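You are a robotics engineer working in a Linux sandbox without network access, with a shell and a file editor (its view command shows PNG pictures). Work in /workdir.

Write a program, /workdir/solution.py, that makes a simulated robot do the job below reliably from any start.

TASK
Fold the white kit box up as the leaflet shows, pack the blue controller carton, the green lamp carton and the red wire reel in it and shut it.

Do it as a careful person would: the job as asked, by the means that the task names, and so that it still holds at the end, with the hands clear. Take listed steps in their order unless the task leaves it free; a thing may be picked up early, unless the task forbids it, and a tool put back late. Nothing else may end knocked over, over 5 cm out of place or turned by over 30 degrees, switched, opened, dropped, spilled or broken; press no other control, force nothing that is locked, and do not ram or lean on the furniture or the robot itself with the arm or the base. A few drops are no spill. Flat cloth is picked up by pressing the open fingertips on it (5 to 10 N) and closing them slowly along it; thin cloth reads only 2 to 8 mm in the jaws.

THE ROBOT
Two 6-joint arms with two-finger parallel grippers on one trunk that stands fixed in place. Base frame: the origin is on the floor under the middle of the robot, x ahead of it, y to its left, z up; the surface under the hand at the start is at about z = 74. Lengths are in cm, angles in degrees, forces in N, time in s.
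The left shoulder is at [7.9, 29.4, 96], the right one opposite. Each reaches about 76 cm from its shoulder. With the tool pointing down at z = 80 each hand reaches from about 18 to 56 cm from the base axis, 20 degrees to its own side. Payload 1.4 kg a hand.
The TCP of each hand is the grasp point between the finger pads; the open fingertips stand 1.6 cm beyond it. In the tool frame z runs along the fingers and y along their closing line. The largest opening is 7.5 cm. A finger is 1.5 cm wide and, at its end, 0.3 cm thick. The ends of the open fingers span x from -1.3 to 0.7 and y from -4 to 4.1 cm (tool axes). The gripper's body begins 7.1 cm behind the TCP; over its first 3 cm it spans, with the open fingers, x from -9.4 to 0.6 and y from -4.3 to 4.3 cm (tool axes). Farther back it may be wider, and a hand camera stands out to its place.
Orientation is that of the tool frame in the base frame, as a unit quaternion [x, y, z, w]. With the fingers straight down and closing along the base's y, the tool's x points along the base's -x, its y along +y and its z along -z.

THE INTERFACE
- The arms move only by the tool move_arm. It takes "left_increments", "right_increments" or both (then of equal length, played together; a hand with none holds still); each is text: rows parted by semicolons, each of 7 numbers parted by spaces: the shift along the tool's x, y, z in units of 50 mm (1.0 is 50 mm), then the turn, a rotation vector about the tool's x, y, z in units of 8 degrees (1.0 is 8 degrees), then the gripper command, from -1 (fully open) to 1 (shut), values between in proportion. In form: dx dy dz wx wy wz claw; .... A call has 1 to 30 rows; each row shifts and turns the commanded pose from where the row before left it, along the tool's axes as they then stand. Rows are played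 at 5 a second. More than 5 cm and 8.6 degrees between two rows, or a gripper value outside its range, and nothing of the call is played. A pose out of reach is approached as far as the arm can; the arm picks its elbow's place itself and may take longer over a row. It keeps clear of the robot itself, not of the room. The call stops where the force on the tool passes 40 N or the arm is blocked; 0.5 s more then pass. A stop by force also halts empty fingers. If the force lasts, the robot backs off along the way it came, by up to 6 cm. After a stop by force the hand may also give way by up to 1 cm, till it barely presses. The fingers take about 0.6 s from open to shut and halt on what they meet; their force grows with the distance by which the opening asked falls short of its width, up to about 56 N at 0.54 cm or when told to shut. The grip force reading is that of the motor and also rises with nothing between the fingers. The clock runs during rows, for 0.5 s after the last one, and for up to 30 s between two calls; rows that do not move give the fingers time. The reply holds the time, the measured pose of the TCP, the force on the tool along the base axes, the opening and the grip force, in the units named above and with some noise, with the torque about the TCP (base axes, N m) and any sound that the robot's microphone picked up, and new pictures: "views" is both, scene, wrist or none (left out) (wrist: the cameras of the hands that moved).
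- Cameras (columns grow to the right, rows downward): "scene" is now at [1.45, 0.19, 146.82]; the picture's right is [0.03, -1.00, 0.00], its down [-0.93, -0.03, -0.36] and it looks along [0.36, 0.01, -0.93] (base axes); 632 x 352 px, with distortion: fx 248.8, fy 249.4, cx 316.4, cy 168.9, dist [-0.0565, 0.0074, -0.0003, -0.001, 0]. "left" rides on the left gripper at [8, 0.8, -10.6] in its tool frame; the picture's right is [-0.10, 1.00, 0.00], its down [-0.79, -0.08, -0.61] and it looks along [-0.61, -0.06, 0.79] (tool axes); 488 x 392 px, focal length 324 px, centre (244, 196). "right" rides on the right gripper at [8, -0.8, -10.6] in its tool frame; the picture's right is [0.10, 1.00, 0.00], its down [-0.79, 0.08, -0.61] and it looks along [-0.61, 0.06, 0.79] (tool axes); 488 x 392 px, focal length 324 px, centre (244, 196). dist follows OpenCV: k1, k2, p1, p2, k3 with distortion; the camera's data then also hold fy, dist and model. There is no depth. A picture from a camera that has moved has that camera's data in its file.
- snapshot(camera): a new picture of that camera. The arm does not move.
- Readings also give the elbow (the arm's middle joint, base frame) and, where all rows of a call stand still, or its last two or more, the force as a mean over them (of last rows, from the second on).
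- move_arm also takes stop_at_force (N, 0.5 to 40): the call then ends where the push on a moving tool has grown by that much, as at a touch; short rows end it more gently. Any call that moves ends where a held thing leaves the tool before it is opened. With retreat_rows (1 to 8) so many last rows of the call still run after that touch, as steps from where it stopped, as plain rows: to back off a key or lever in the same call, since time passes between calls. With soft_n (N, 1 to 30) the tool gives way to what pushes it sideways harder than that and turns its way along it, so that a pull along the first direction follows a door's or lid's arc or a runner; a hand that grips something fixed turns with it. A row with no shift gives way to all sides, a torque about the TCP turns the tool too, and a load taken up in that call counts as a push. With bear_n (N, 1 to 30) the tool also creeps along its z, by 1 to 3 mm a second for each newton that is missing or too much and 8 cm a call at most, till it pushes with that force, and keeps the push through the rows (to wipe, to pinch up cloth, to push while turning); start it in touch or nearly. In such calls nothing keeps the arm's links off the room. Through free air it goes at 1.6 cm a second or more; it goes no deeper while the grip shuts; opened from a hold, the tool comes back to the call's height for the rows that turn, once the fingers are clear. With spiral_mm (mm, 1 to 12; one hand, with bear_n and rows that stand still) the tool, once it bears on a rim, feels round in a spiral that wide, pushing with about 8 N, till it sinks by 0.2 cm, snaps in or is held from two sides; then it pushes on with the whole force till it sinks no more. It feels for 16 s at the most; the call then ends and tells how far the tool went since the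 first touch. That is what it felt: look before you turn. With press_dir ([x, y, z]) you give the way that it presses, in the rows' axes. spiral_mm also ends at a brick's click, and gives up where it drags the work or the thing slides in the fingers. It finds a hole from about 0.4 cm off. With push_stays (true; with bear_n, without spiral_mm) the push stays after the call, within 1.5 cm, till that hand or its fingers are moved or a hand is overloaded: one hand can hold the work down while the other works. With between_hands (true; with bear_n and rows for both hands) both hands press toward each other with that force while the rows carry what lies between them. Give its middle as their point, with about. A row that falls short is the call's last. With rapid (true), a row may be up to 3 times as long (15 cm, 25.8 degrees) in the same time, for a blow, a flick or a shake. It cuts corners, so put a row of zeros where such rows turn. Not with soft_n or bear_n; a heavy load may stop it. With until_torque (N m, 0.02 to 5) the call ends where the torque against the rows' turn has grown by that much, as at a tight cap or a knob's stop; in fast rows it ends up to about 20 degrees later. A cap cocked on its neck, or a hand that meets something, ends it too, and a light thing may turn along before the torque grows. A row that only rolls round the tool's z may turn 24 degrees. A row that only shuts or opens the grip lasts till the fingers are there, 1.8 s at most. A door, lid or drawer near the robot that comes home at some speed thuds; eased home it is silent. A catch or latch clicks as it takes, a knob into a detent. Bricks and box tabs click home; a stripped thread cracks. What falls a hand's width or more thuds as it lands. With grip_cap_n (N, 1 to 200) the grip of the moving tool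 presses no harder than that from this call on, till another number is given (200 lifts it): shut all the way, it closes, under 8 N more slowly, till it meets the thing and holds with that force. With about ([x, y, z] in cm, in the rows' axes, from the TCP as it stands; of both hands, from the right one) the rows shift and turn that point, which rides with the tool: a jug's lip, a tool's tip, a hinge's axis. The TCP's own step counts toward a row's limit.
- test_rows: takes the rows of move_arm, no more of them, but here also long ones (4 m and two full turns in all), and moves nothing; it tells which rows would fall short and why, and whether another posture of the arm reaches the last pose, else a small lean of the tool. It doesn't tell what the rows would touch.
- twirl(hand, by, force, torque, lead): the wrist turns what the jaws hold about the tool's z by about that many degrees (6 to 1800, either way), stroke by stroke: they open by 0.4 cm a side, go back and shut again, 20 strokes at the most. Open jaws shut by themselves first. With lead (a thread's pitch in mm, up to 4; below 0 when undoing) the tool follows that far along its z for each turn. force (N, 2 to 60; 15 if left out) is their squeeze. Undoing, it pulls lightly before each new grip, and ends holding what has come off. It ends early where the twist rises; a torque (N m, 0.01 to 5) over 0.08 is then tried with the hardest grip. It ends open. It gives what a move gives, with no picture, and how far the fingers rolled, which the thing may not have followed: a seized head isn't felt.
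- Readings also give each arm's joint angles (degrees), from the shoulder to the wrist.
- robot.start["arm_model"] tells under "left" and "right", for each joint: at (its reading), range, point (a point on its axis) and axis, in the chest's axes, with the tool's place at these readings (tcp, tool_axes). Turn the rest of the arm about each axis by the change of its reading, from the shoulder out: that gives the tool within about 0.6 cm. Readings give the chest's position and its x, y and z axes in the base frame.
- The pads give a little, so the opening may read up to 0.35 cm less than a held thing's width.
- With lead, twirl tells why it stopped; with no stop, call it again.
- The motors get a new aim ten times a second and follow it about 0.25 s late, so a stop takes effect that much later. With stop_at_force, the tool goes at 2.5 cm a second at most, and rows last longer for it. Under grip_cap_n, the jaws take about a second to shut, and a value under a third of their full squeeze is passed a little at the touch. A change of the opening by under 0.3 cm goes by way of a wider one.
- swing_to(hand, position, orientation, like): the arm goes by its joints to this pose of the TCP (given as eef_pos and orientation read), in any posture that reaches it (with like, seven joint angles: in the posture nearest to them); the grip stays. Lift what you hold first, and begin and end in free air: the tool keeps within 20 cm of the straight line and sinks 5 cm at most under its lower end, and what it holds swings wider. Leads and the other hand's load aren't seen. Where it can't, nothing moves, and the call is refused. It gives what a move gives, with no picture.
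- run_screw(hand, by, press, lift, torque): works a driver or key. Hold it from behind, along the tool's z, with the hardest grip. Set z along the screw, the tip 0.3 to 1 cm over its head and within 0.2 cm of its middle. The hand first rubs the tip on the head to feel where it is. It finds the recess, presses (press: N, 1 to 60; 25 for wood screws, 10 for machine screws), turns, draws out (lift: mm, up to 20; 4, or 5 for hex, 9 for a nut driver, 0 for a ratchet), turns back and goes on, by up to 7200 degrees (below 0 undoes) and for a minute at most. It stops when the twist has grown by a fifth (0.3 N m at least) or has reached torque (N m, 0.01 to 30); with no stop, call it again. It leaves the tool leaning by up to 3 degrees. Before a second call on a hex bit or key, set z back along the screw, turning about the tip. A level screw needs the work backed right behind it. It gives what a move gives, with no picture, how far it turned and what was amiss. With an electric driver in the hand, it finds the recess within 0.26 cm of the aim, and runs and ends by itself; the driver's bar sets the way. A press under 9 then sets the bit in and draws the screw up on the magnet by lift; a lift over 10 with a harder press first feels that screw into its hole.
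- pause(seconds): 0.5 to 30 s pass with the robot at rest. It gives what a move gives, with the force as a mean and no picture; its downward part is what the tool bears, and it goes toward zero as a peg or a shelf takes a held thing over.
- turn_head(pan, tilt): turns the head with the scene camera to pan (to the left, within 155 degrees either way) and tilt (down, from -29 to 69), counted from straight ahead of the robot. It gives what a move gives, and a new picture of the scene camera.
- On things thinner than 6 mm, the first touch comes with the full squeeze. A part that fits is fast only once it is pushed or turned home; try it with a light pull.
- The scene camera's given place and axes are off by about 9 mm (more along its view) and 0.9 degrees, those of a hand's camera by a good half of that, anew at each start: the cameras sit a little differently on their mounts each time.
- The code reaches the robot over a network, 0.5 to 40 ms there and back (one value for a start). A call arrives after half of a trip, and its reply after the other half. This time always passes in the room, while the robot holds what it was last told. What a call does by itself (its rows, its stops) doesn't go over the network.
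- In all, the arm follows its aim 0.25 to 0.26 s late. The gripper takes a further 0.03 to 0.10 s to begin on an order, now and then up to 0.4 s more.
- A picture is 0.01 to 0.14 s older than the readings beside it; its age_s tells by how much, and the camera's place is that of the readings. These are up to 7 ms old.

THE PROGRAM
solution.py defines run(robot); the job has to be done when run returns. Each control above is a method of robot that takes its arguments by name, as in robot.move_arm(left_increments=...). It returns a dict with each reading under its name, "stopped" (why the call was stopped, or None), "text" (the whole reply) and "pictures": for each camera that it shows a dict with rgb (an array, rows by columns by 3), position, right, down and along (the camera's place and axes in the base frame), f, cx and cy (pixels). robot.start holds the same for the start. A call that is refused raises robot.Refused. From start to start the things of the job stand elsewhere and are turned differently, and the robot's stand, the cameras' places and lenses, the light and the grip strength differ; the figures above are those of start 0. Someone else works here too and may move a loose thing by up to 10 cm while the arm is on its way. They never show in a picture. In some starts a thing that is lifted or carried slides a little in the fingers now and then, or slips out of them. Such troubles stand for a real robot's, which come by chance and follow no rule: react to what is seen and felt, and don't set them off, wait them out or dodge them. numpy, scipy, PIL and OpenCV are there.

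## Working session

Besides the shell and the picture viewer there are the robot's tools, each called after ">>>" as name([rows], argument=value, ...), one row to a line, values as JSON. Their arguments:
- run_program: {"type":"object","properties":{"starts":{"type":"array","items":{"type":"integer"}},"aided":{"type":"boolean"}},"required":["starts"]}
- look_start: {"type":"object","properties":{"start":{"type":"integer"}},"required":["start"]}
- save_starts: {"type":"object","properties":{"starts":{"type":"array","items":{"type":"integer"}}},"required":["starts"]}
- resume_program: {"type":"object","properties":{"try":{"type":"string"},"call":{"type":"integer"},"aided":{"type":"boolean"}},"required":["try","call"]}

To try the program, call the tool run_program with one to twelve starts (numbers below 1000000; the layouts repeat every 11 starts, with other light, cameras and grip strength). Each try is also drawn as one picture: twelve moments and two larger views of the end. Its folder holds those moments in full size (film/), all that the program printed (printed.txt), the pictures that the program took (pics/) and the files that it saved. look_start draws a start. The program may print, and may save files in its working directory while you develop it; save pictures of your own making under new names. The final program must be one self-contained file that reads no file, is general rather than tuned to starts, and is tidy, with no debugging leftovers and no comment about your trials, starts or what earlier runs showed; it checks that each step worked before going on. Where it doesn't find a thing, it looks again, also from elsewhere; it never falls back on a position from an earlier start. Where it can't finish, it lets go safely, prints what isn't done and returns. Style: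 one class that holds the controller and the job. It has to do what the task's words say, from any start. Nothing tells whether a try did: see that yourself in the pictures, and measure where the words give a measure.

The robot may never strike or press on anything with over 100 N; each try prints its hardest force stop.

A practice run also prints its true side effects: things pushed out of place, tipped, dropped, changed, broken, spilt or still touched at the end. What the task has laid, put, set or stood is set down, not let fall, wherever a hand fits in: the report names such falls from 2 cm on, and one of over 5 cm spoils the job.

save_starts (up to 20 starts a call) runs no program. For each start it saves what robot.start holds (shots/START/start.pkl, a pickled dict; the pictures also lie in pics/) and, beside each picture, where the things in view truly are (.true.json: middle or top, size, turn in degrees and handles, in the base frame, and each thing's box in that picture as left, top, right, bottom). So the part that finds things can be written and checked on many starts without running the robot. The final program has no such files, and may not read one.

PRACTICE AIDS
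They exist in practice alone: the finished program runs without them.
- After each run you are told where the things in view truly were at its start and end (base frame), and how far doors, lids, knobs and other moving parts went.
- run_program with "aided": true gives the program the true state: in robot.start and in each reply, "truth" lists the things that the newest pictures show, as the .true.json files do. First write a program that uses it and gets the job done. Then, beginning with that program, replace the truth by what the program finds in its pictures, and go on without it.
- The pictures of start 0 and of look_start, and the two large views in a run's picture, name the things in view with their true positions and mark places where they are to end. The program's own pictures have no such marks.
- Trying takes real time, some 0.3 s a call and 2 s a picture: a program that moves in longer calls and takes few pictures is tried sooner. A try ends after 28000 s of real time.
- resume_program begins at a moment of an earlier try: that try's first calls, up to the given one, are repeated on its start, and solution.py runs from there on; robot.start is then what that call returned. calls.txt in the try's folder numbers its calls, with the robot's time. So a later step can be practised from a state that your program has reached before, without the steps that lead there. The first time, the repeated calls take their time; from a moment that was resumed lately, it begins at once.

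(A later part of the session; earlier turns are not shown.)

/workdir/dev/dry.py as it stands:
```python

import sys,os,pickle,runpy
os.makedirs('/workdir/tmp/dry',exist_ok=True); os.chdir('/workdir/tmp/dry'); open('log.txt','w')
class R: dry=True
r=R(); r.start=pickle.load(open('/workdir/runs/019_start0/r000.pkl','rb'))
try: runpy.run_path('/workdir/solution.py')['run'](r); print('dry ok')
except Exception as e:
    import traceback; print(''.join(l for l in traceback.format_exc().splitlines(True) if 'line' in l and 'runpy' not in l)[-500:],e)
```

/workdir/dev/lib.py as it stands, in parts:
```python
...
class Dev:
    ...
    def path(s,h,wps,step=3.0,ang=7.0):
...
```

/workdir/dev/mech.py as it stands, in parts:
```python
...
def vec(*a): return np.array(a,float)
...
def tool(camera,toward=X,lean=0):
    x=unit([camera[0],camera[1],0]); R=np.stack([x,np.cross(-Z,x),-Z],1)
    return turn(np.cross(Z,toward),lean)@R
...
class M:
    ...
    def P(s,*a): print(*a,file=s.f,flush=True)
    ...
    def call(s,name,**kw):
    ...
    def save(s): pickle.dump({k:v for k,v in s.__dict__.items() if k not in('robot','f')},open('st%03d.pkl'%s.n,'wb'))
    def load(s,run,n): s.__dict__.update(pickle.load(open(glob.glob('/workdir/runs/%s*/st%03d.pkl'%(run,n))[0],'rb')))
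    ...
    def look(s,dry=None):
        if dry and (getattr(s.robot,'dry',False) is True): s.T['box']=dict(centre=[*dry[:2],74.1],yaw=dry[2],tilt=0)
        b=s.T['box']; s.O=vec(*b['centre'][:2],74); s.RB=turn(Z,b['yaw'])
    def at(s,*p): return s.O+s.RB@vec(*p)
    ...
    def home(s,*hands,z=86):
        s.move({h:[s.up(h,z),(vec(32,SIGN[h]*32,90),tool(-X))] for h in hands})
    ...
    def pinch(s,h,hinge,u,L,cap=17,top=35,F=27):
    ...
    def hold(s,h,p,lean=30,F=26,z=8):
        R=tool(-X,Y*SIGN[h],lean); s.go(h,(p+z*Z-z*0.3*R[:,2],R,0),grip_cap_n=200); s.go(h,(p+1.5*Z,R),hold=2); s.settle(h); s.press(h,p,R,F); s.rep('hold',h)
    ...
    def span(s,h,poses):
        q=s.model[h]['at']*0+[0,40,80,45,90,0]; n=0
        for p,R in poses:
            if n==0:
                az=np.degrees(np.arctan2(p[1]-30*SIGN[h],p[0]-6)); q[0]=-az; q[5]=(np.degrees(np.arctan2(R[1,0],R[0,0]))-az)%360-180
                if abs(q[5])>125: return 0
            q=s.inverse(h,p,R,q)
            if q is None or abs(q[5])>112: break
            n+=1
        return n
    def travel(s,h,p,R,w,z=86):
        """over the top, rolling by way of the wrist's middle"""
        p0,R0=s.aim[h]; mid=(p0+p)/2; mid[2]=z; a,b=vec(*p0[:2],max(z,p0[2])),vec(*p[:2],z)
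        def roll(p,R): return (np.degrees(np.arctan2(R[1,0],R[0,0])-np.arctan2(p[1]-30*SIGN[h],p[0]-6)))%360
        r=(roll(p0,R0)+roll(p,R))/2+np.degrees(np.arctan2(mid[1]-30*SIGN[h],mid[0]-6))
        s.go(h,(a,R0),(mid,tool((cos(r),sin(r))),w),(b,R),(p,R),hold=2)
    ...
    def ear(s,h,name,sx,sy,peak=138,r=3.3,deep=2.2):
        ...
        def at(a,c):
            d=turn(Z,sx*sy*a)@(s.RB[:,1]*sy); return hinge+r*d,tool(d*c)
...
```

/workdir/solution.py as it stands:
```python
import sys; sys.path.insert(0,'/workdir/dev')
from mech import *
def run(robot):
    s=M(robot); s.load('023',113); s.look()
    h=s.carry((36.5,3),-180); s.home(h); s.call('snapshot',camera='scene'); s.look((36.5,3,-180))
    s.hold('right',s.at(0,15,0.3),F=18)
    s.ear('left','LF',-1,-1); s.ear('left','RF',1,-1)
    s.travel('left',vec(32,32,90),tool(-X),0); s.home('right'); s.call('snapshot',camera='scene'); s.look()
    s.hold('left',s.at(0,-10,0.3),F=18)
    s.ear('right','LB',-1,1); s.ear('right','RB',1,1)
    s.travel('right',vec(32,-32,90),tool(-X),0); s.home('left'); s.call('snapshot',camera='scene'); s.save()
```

```bash
cd /workdir; python3 - <<'E'
s=open('dev/mech.py').read()
s=s.replace("q[0]=-az; q[5]=(np.degrees(np.arctan2(R[1,0],R[0,0]))-az)%360-180","q[0]=-az*SIGN[h]; q[5]=SIGN[h]*((np.degrees(np.arctan2(R[1,0],R[0,0]))-az)%360-180)")
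open('dev/mech.py','w').write(s)
E
timeout 200 python3 dev/dry.py; cut -c1-40 tmp/dry/log.txt | grep -E 'carry|peak'
```

```text
dry ok
carry 13 left (-1, 0, -1)
136 peak 138 l [-6.4 -3.8  2.9] [0. 0. 0
145 peak 59 l [ 5.8 -8.   2.9] [0. 0. 0.
154 peak 138 l [ 6.4 -3.8  2.9] [0. 0. 0
173 peak 138 r [-6.4  3.8  2.9] [0. 0. 0
182 peak 68 r [5.6 7.5 2.9] [0. 0. 0.] w
191 peak 138 r [6.4 3.8 2.9] [0. 0. 0.] 
```

>>> resume_program(try="023_start0", call=113, aided=true)

```text
start 0: the program crashed; ended at 241 s after 34 calls; force stops 0; side effects: kit box lid is still touched; kit box right front ear is still touched; picture: runs/024_start0/film.png
truly, at the start (base frame, cm): white kit box middle [41.4, 5.3, 74.1], turned -72.0 degrees; blue controller carton middle [48.2, 29.4, 74.9], turned 101.0 degrees; white kit box inside top [41.6, 5.4, 74.3], turned -72.0 degrees; green lamp carton middle [53.8, -11.6, 74.9], turned 55.0 degrees; red wire reel middle [38.1, -16.1, 74.9], turned -119.0 degrees; white kit box left side middle [38.0, 16.0, 74.1], turned to -0.0 degrees (shut 90.0, open 0.0); white kit box left front ear middle [29.2, 13.2, 74.1], turned to -0.0 degrees (shut 90.0, open 0.0); white kit box left back ear middle [46.8, 18.8, 74.1], turned to 0.0 degrees (shut 90.0, open 0.0); white kit box front wall middle [32.6, 2.5, 74.1], turned to -0.0 degrees (shut 90.0, open 0.0); white kit box wall top middle [29.9, 1.7, 74.1], turned to -0.0 degrees (shut 90.0, open 0.0); white kit box back wall middle [50.2, 8.1, 74.1], turned to -0.0 degrees (shut 90.0, open 0.0); white kit box inner wall middle [27.1, 0.8, 74.1], turned to -0.0 degrees (shut 90.0, open 0.0); white kit box left lid wing middle [55.7, 20.4, 74.1], turned to 0.0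 degrees (shut 90.0, open 0.0); white kit box lid middle [58.5, 10.7, 74.1], turned to -0.0 degrees (shut 90.0, open 0.0); white kit box right side middle [44.8, -5.4, 74.1], turned to -0.0 degrees (shut 90.0, open 0.0); white kit box right front ear middle [36.0, -8.2, 74.1], turned to -0.0 degrees (shut 90.0, open 0.0)
truly, at the end (base frame, cm): white kit box middle [37.6, 3.6, 74.2], turned -176.0 degrees; blue controller carton middle [48.2, 29.4, 74.9], turned 101.0 degrees; white kit box inside top [37.6, 3.4, 74.3], turned -176.0 degrees; green lamp carton middle [42.0, -39.5, 74.9], turned 55.0 degrees; red wire reel middle [29.9, -38.6, 74.9], turned -119.0 degrees; white kit box right front ear middle [27.7, 12.1, 76.7], turned to -12.5 degrees (shut 90.0, open 0.0); white kit box lid middle [38.7, -14.3, 74.1], turned to 0.1 degrees (shut 90.0, open 0.0); white kit box back wall middle [38.2, -5.6, 74.1], turned to 0.1 degrees (shut 90.0, open 0.0); white kit box right side middle [28.9, 3.0, 76.7], turned to 88.5 degrees (shut 90.0, open 0.0); white kit box lid flap middle [39.2, -22.6, 74.1], turned to 0.0 degrees (shut 90.0, open 0.0); white kit box front wall middle [37.1, 12.8, 74.2], turned to 0.0 degrees (shut 90.0, open 0.0); white kit box right lid wing middle [28.7, -15.2, 74.2], turned to 0.1 degrees (shut 90.0, open 0.0); white kit box left lid wing middle [48.8, -14.0, 74.2], turned to 0.1 degrees (shut 90.0, open 0.0); white kit box right back ear middle [29.0, -6.1, 76.7], turned to -10.2 degrees (shut 90.0, open 0.0); white kit box inner wall middle [36.7, 18.5, 74.3], turned to 0.5 degrees (shut 90.0, open 0.0); white kit box left back ear middle [48.5, -4.4, 76.7], turned to -35.1 degrees (shut 90.0, open 0.0)
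truly, parts that move: white kit box left side turns from 90 (shut) to 0 (open) degrees: -0 at the start, -0 to 158.5 on the way, 88.7 at the end; white kit box left front ear turns from 90 (shut) to 0 (open) degrees: -0 at the start, -70.4 to 136.2 on the way, 74.9 at the end; white kit box left back ear turns from 90 (shut) to 0 (open) degrees: 0 at the start, -70.3 to 0.2 on the way, -35.1 at the end; white kit box front wall turns from 90 (shut) to 0 (open) degrees: -0 at the start, -0 to 0.4 on the way, 0 at the end; white kit box wall top turns from 90 (shut) to 0 (open) degrees: -0 at the start, -0 to 0.7 on the way, 0.7 at the end; white kit box back wall turns from 90 (shut) to 0 (open) degrees: -0 at the start, -1.2 to 3.2 on the way, 0.1 at the end; white kit box inner wall turns from 90 (shut) to 0 (open) degrees: -0 at the start, -0 to 0.5 on the way, 0.5 at the end; white kit box left lid wing turns from 90 (shut) to 0 (open) degrees: 0 at the start, 0 to 0.1 on the way, 0.1 at the end
Traceback (most recent call last):
  File "solution.py", line 7, in run
    s.ear('left','LF',-1,-1); s.ear('left','RF',1,-1)
                              ~~~~~^^^^^^^^^^^^^^^^^^
  File "/workdir/dev/mech.py", line 203, in ear
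    s.go(h,*[at(a,c) for a in angles[:n]],ang=10); s.call('pause',seconds=1.5); s.rep('peak %d'%top,h)
    ~~~~^^^^^^^^^^^^^^^^^^^^^^^^^^^^^^^^^^^^^^^^^
  File "/workdir/dev/mech.py", line 99, in go
    def go(s,h,*path,**kw): return s.move({h:path},**kw)
                                   ~~~~~~^^^^^^^^^^^^^^^
  File "/workdir/dev/mech.py", line 94, in move
    r=s.call('move_arm',**{h+'_increments':';'.join(' '.join('%.5f'%v for v in row) for row in p[0][i:i+30]) for h,p in plans.items()},**kw)
  File "/workdir/dev/mech.py", line 45, in call
    r=getattr(s.robot,name)(**kw); s.n+=1; s.note(r)
Refused: row 2 steps farther than a row can; nothing moved
```

```bash
cd /workdir; cat $(ls -d runs/* | tail -1)/log.txt
```

```text
carry 13 left (-1, 0, -1)
121 carried l [ 3.6 10.5  8.5] [ 1.  1. -1.] w3.0 box 37.5 3.5 74.2 y-176 t0 LS=88 RS=82 LF=-35 LB=-35 RB=-10
132 hold r [ 0.2 14.8  0.1] [-2.  6. 17.] w0.0 box 37.5 3.5 74.2 y-176 t0 LS=88 RS=82 LB=-35 RB=-10
136 ear 1 l [-10.5  -9.1   2.8] [-1.  2.  2.] w0.3 box 37.4 3.5 74.2 y-176 t0 LS=90 LF=-34 LB=-35 RB=-10
139 peak 138 l [-5.9 -3.8  3. ] [-2.  1.  4.] w0.3 box 37.4 3.5 74.1 y-176 t0 LS=91 LF=136 LB=-35 RB=-10
142 rest l [-5.4 -6.8  7.7] [-0. -0. -2.] w2.1 box 37.4 3.5 74.2 y-176 t0 LS=89 LF=75 LB=-35 RB=-10
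146 ear 1 l [ 9.4 -9.6  2.8] [ 1. -1.  0.] w0.3 box 37.6 3.6 74.2 y-176 t0 RS=88 RF=-12 RB=-10
```

```bash
cd /workdir; sed -i 's/ang=10)/ang=8)/g' dev/mech.py; cat > solution.py <<'E'
import sys; sys.path.insert(0,'/workdir/dev')
from mech import *
def run(robot):
    s=M(robot); s.load('024',142); s.show=['LS','RS','LF','RF','LB','RB','FW','WT','IW']
    s.ear('left','RF',1,-1)
    s.travel('left',vec(32,32,90),tool(-X),0); s.home('right'); s.call('snapshot',camera='scene'); s.look()
    s.hold('left',s.at(0,-10,0.3),F=18)
    s.ear('right','LB',-1,1); s.ear('right','RB',1,1)
    s.travel('right',vec(32,-32,90),tool(-X),0); s.home('left'); s.call('snapshot',camera='scene'); s.save(); s.look(); s.P('EARS DONE',s.n)
    s.pinch('left',s.at(0,-12.45,0),-s.RB[:,1],4.9); s.call('snapshot',camera='left'); s.save()
E
timeout 200 python3 dev/dry.py
```

```text
dry ok
```

>>> resume_program(try="024_start0", call=142, aided=true)

```text
start 0: the program ran to its end; ended at 389 s after 82 calls; force stops 0; side effects: none; picture: runs/025_start0/film.png
truly, at the start (base frame, cm): white kit box middle [41.4, 5.3, 74.1], turned -72.0 degrees; blue controller carton middle [48.2, 29.4, 74.9], turned 101.0 degrees; white kit box inside top [41.6, 5.4, 74.3], turned -72.0 degrees; green lamp carton middle [53.8, -11.6, 74.9], turned 55.0 degrees; red wire reel middle [38.1, -16.1, 74.9], turned -119.0 degrees; white kit box left side middle [38.0, 16.0, 74.1], turned to -0.0 degrees (shut 90.0, open 0.0); white kit box left front ear middle [29.2, 13.2, 74.1], turned to -0.0 degrees (shut 90.0, open 0.0); white kit box left back ear middle [46.8, 18.8, 74.1], turned to 0.0 degrees (shut 90.0, open 0.0); white kit box front wall middle [32.6, 2.5, 74.1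], turned to -0.0 degrees (shut 90.0, open 0.0); white kit box wall top middle [29.9, 1.7, 74.1], turned to -0.0 degrees (shut 90.0, open 0.0); white kit box back wall middle [50.2, 8.1, 74.1], turned to -0.0 degrees (shut 90.0, open 0.0); white kit box inner wall middle [27.1, 0.8, 74.1], turned to -0.0 degrees (shut 90.0, open 0.0); white kit box left lid wing middle [55.7, 20.4, 74.1], turned to 0.0 degrees (shut 90.0, open 0.0); white kit box lid middle [58.5, 10.7, 74.1], turned to -0.0 degrees (shut 90.0, open 0.0); white kit box right side middle [44.8, -5.4, 74.1], turned to -0.0 degrees (shut 90.0, open 0.0); white kit box right front ear middle [36.0, -8.2, 74.1], turned to -0.0 degrees (shut 90.0, open 0.0)
truly, at the end (base frame, cm): white kit box middle [38.1, 2.9, 74.1], turned -176.0 degrees; blue controller carton middle [48.2, 29.4, 74.9], turned 101.0 degrees; white kit box inside top [38.2, 2.7, 74.3], turned -176.0 degrees; green lamp carton middle [42.0, -39.5, 74.9], turned 55.0 degrees; red wire reel middle [29.9, -38.6, 74.9], turned -119.0 degrees; white kit box inner wall middle [37.0, 17.7, 74.8], turned to 14.5 degrees (shut 90.0, open 0.0); white kit box wall top middle [37.2, 15.0, 74.2], turned to 0.0 degrees (shut 90.0, open 0.0); white kit box front wall middle [37.5, 12.1, 74.2], turned to 0.1 degrees (shut 90.0, open 0.0); white kit box right front ear middle [31.5, 9.6, 77.0], turned to 73.3 degrees (shut 90.0, open 0.0); white kit box left front ear middle [43.5, 10.4, 76.7], turned to 75.0 degrees (shut 90.0, open 0.0); white kit box right side middle [29.2, 2.2, 76.7], turned to 83.2 degrees (shut 90.0, open 0.0); white kit box left side middle [46.8, 3.5, 76.7], turned to 89.3 degrees (shut 90.0, open 0.0); white kit box lid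 flap middle [40.1, -23.2, 74.2], turned to 0.0 degrees (shut 90.0, open 0.0); white kit box right lid wing middle [29.4, -16.0, 74.2], turned to 0.2 degrees (shut 90.0, open 0.0); white kit box left back ear middle [44.6, -3.9, 76.7], turned to 71.9 degrees (shut 90.0, open 0.0); white kit box lid middle [39.5, -15.0, 74.1], turned to -0.0 degrees (shut 90.0, open 0.0)
truly, parts that move: white kit box left side turns from 90 (shut) to 0 (open) degrees: -0 at the start, -0 to 93.2 on the way, 89.3 at the end; white kit box left front ear turns from 90 (shut) to 0 (open) degrees: -0 at the start, -35.2 to 136.2 on the way, 75 at the end; white kit box left back ear turns from 90 (shut) to 0 (open) degrees: 0 at the start, -36.6 to 131.2 on the way, 71.9 at the end; white kit box front wall turns from 90 (shut) to 0 (open) degrees: -0 at the start, -0.2 to 1.2 on the way, 0.1 at the end; white kit box wall top turns from 90 (shut) to 0 (open) degrees: -0 at the start, -0 to 10.3 on the way, 0 at the end; white kit box back wall turns from 90 (shut) to 0 (open) degrees: -0 at the start, -1.3 to 3.2 on the way, -0 at the end; white kit box inner wall turns from 90 (shut) to 0 (open) degrees: -0 at the start, -0 to 36.1 on the way, 14.5 at the end; white kit box left lid wing turns from 90 (shut) to 0 (open) degrees: 0 at the start, 0 to 0.1 on the way, 0.1 at the end
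```

```bash
cd /workdir; cat $(ls -d runs/* | tail -1)/log.txt; python3 dev/sheet.py 'pics/*' 3 1.0 crop=170,50,470,230
```

```text
146 ear 1 l [ 9.4 -9.6  2.8] [1. 2. 1.] w0.3 box 37.6 3.6 74.2 y-176 t0 RS=88 RF=-12 RB=-10
148 peak 68 l [ 5.6 -7.6  2.8] [0. 2. 1.] w0.3 box 37.6 3.6 74.1 y-176 t0 RS=89 RF=65 RB=-10
151 rest l [ 6.5 -8.7  7.7] [-1.  1. -1.] w2.3 box 37.6 3.6 74.1 y-176 t0 RS=83 LB=-35 RF=34 RB=-10
155 ear -1 l [ 7.  -9.4  2.8] [ 2. -2.  0.] w0.3 box 37.6 3.6 74.2 y-176 t1 RS=90 RF=31 RB=-10
157 peak 138 l [ 6.2 -3.8  2.9] [ 2. -2.  2.] w0.3 box 37.6 3.6 74.4 y-176 t2 RS=90 LF=75 RF=134 RB=-10
160 rest l [ 4.9 -6.5  7.6] [ 0.  0. -2.] w2.1 box 37.6 3.6 74.2 y-176 t0 RS=82 LF=75 RF=74 RB=-10
171 hold l [  0.1 -10.1   0.4] [-2. -5. 18.] w0.0 box 37.6 3.6 74.1 y-176 t0 LS=88 RS=82 LF=75 LB=-35 RB=-10
175 ear 1 r [-10.7   8.9   2.7] [ 4.  3. -1.] w0.2 box 37.5 3.6 74.2 y-177 t0 LS=88 RS=82 LF=75 LB=-37 RB=-10
178 peak 138 r [-6.2  3.7  2.8] [-2. -3.  0.] w0.3 box 37.5 3.5 74.1 y-177 t0 LS=86 RS=82 LF=75 LB=131 RB=-10
181 rest r [-5.9  6.6  7.5] [-0. -0. -2.] w2.3 box 37.5 3.4 74.1 y-177 t0 LS=86 RS=82 LF=75 LB=72 RB=-10
185 ear 1 r [9.4 9.7 2.9] [-0. -1.  1.] w0.3 box 37.6 3.4 74.2 y-177 t0 LS=86 RS=92 LF=75 LB=72 RB=-8
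187 peak 68 r [5.1 7.3 2.9] [2. 1. 2.] w0.3 box 37.6 3.4 74.1 y-177 t0 LS=86 RS=91 LF=75 LB=72 RB=70
190 rest r [6.5 8.7 7.5] [-0.  1. -2.] w2.3 box 37.6 3.4 74.2 y-177 t0 LS=86 RS=83 LF=75 LB=72 RB=36
194 ear -1 r [6.6 9.1 3. ] [ 3.  1. -0.] w0.2 box 37.4 3.3 74.3 y-177 t1 LS=86 RS=91 LF=75 LB=72 RB=35
196 peak 138 r [6.1 3.2 2.8] [-2. -2. -0.] w0.2 box 37.7 3.1 74.1 y-176 t0 LS=86 RS=89 LF=75 LB=72 RB=137
199 rest r [5.  6.7 7.6] [-0.  0. -1.] w2.3 box 37.7 3.1 74.1 y-176 t0 LS=86 RS=83 LF=75 LB=72 RB=75
EARS DONE 202
210 press l [  0.4 -15.1  -0.1] [-1.  1. 26.] w6.4 box 37.7 3.2 74.1 y-176 t0 LS=86 RS=83 LF=75 LB=72 RB=75
211 pinch l [  0.3 -14.8  -0.1] [-2. -5. 26.] w5.5 box 37.7 3.4 74.2 y-176 t0 LS=86 RS=83 LF=75 LB=72 RB=75
221 rolled l [  0.4 -14.8   1.8] [ 1.  0. 25.] w4.0 box 37.7 3.4 74.2 y-176 t0 LS=91 RS=83 LF=76 LB=72 RB=75 WT=6 IW=36
223 free l [  0.3 -15.4   5.7] [-3.  2. -0.] w6.4 box 38.1 2.9 74.1 y-176 t0 LS=89 RS=83 LF=75 LB=72 RB=75 IW=14Traceback (most recent call last):
  File "/workdir/dev/sheet.py", line 13, in <module>
    if o.startswith('crop=') and ('scene' in f or 'film' in f): a=list(map(int,o[5:].split(','))); im=im[a[1]:a[3],a[0]:a[2]]
                                                                                                      ~~^^^^^^^^^^^^^^^^^^^^^
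TypeError: 'NoneType' object is not subscriptable
```

View /workdir/tmp/a.png

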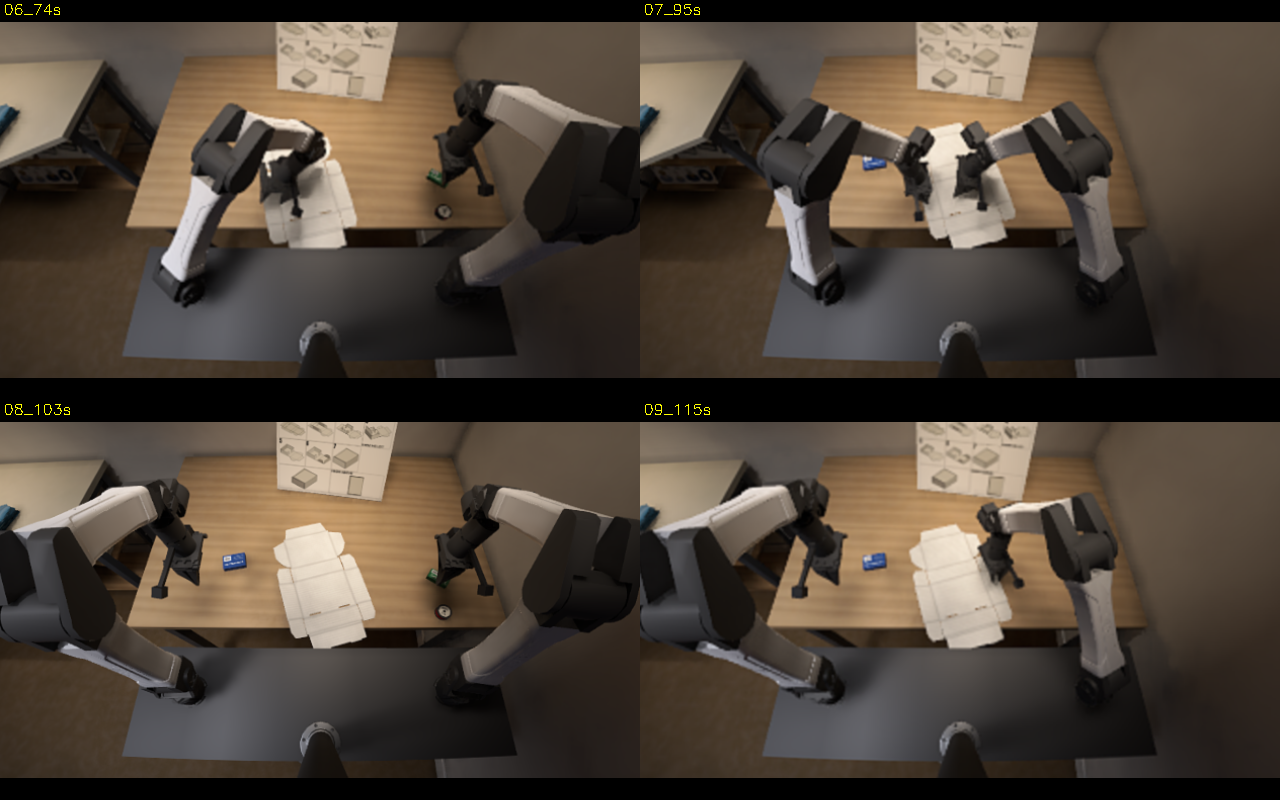

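```bash
cd /workdir; ls; ls dev; cat solution.py; ls runs | tail -5
```

```text
dev
pics
runs
shots
solution.py
start0
tmp
__pycache__
dry.py
lib.py
mech.py
sheet.py
import sys; sys.path.insert(0,'/workdir/dev')
from mech import *
def run(robot):
    s=M(robot); s.load('024',142); s.show=['LS','RS','LF','RF','LB','RB','FW','WT','IW']
    s.ear('left','RF',1,-1)
    s.travel('left',vec(32,32,90),tool(-X),0); s.home('right'); s.call('snapshot',camera='scene'); s.look()
    s.hold('left',s.at(0,-10,0.3),F=18)
    s.ear('right','LB',-1,1); s.ear('right','RB',1,1)
    s.travel('right',vec(32,-32,90),tool(-X),0); s.home('left'); s.call('snapshot',camera='scene'); s.save(); s.look(); s.P('EARS DONE',s.n)
    s.pinch('left',s.at(0,-12.45,0),-s.RB[:,1],4.9); s.call('snapshot',camera='left'); s.save()
021_start0
022_start0
023_start0
024_start0
025_start0
```

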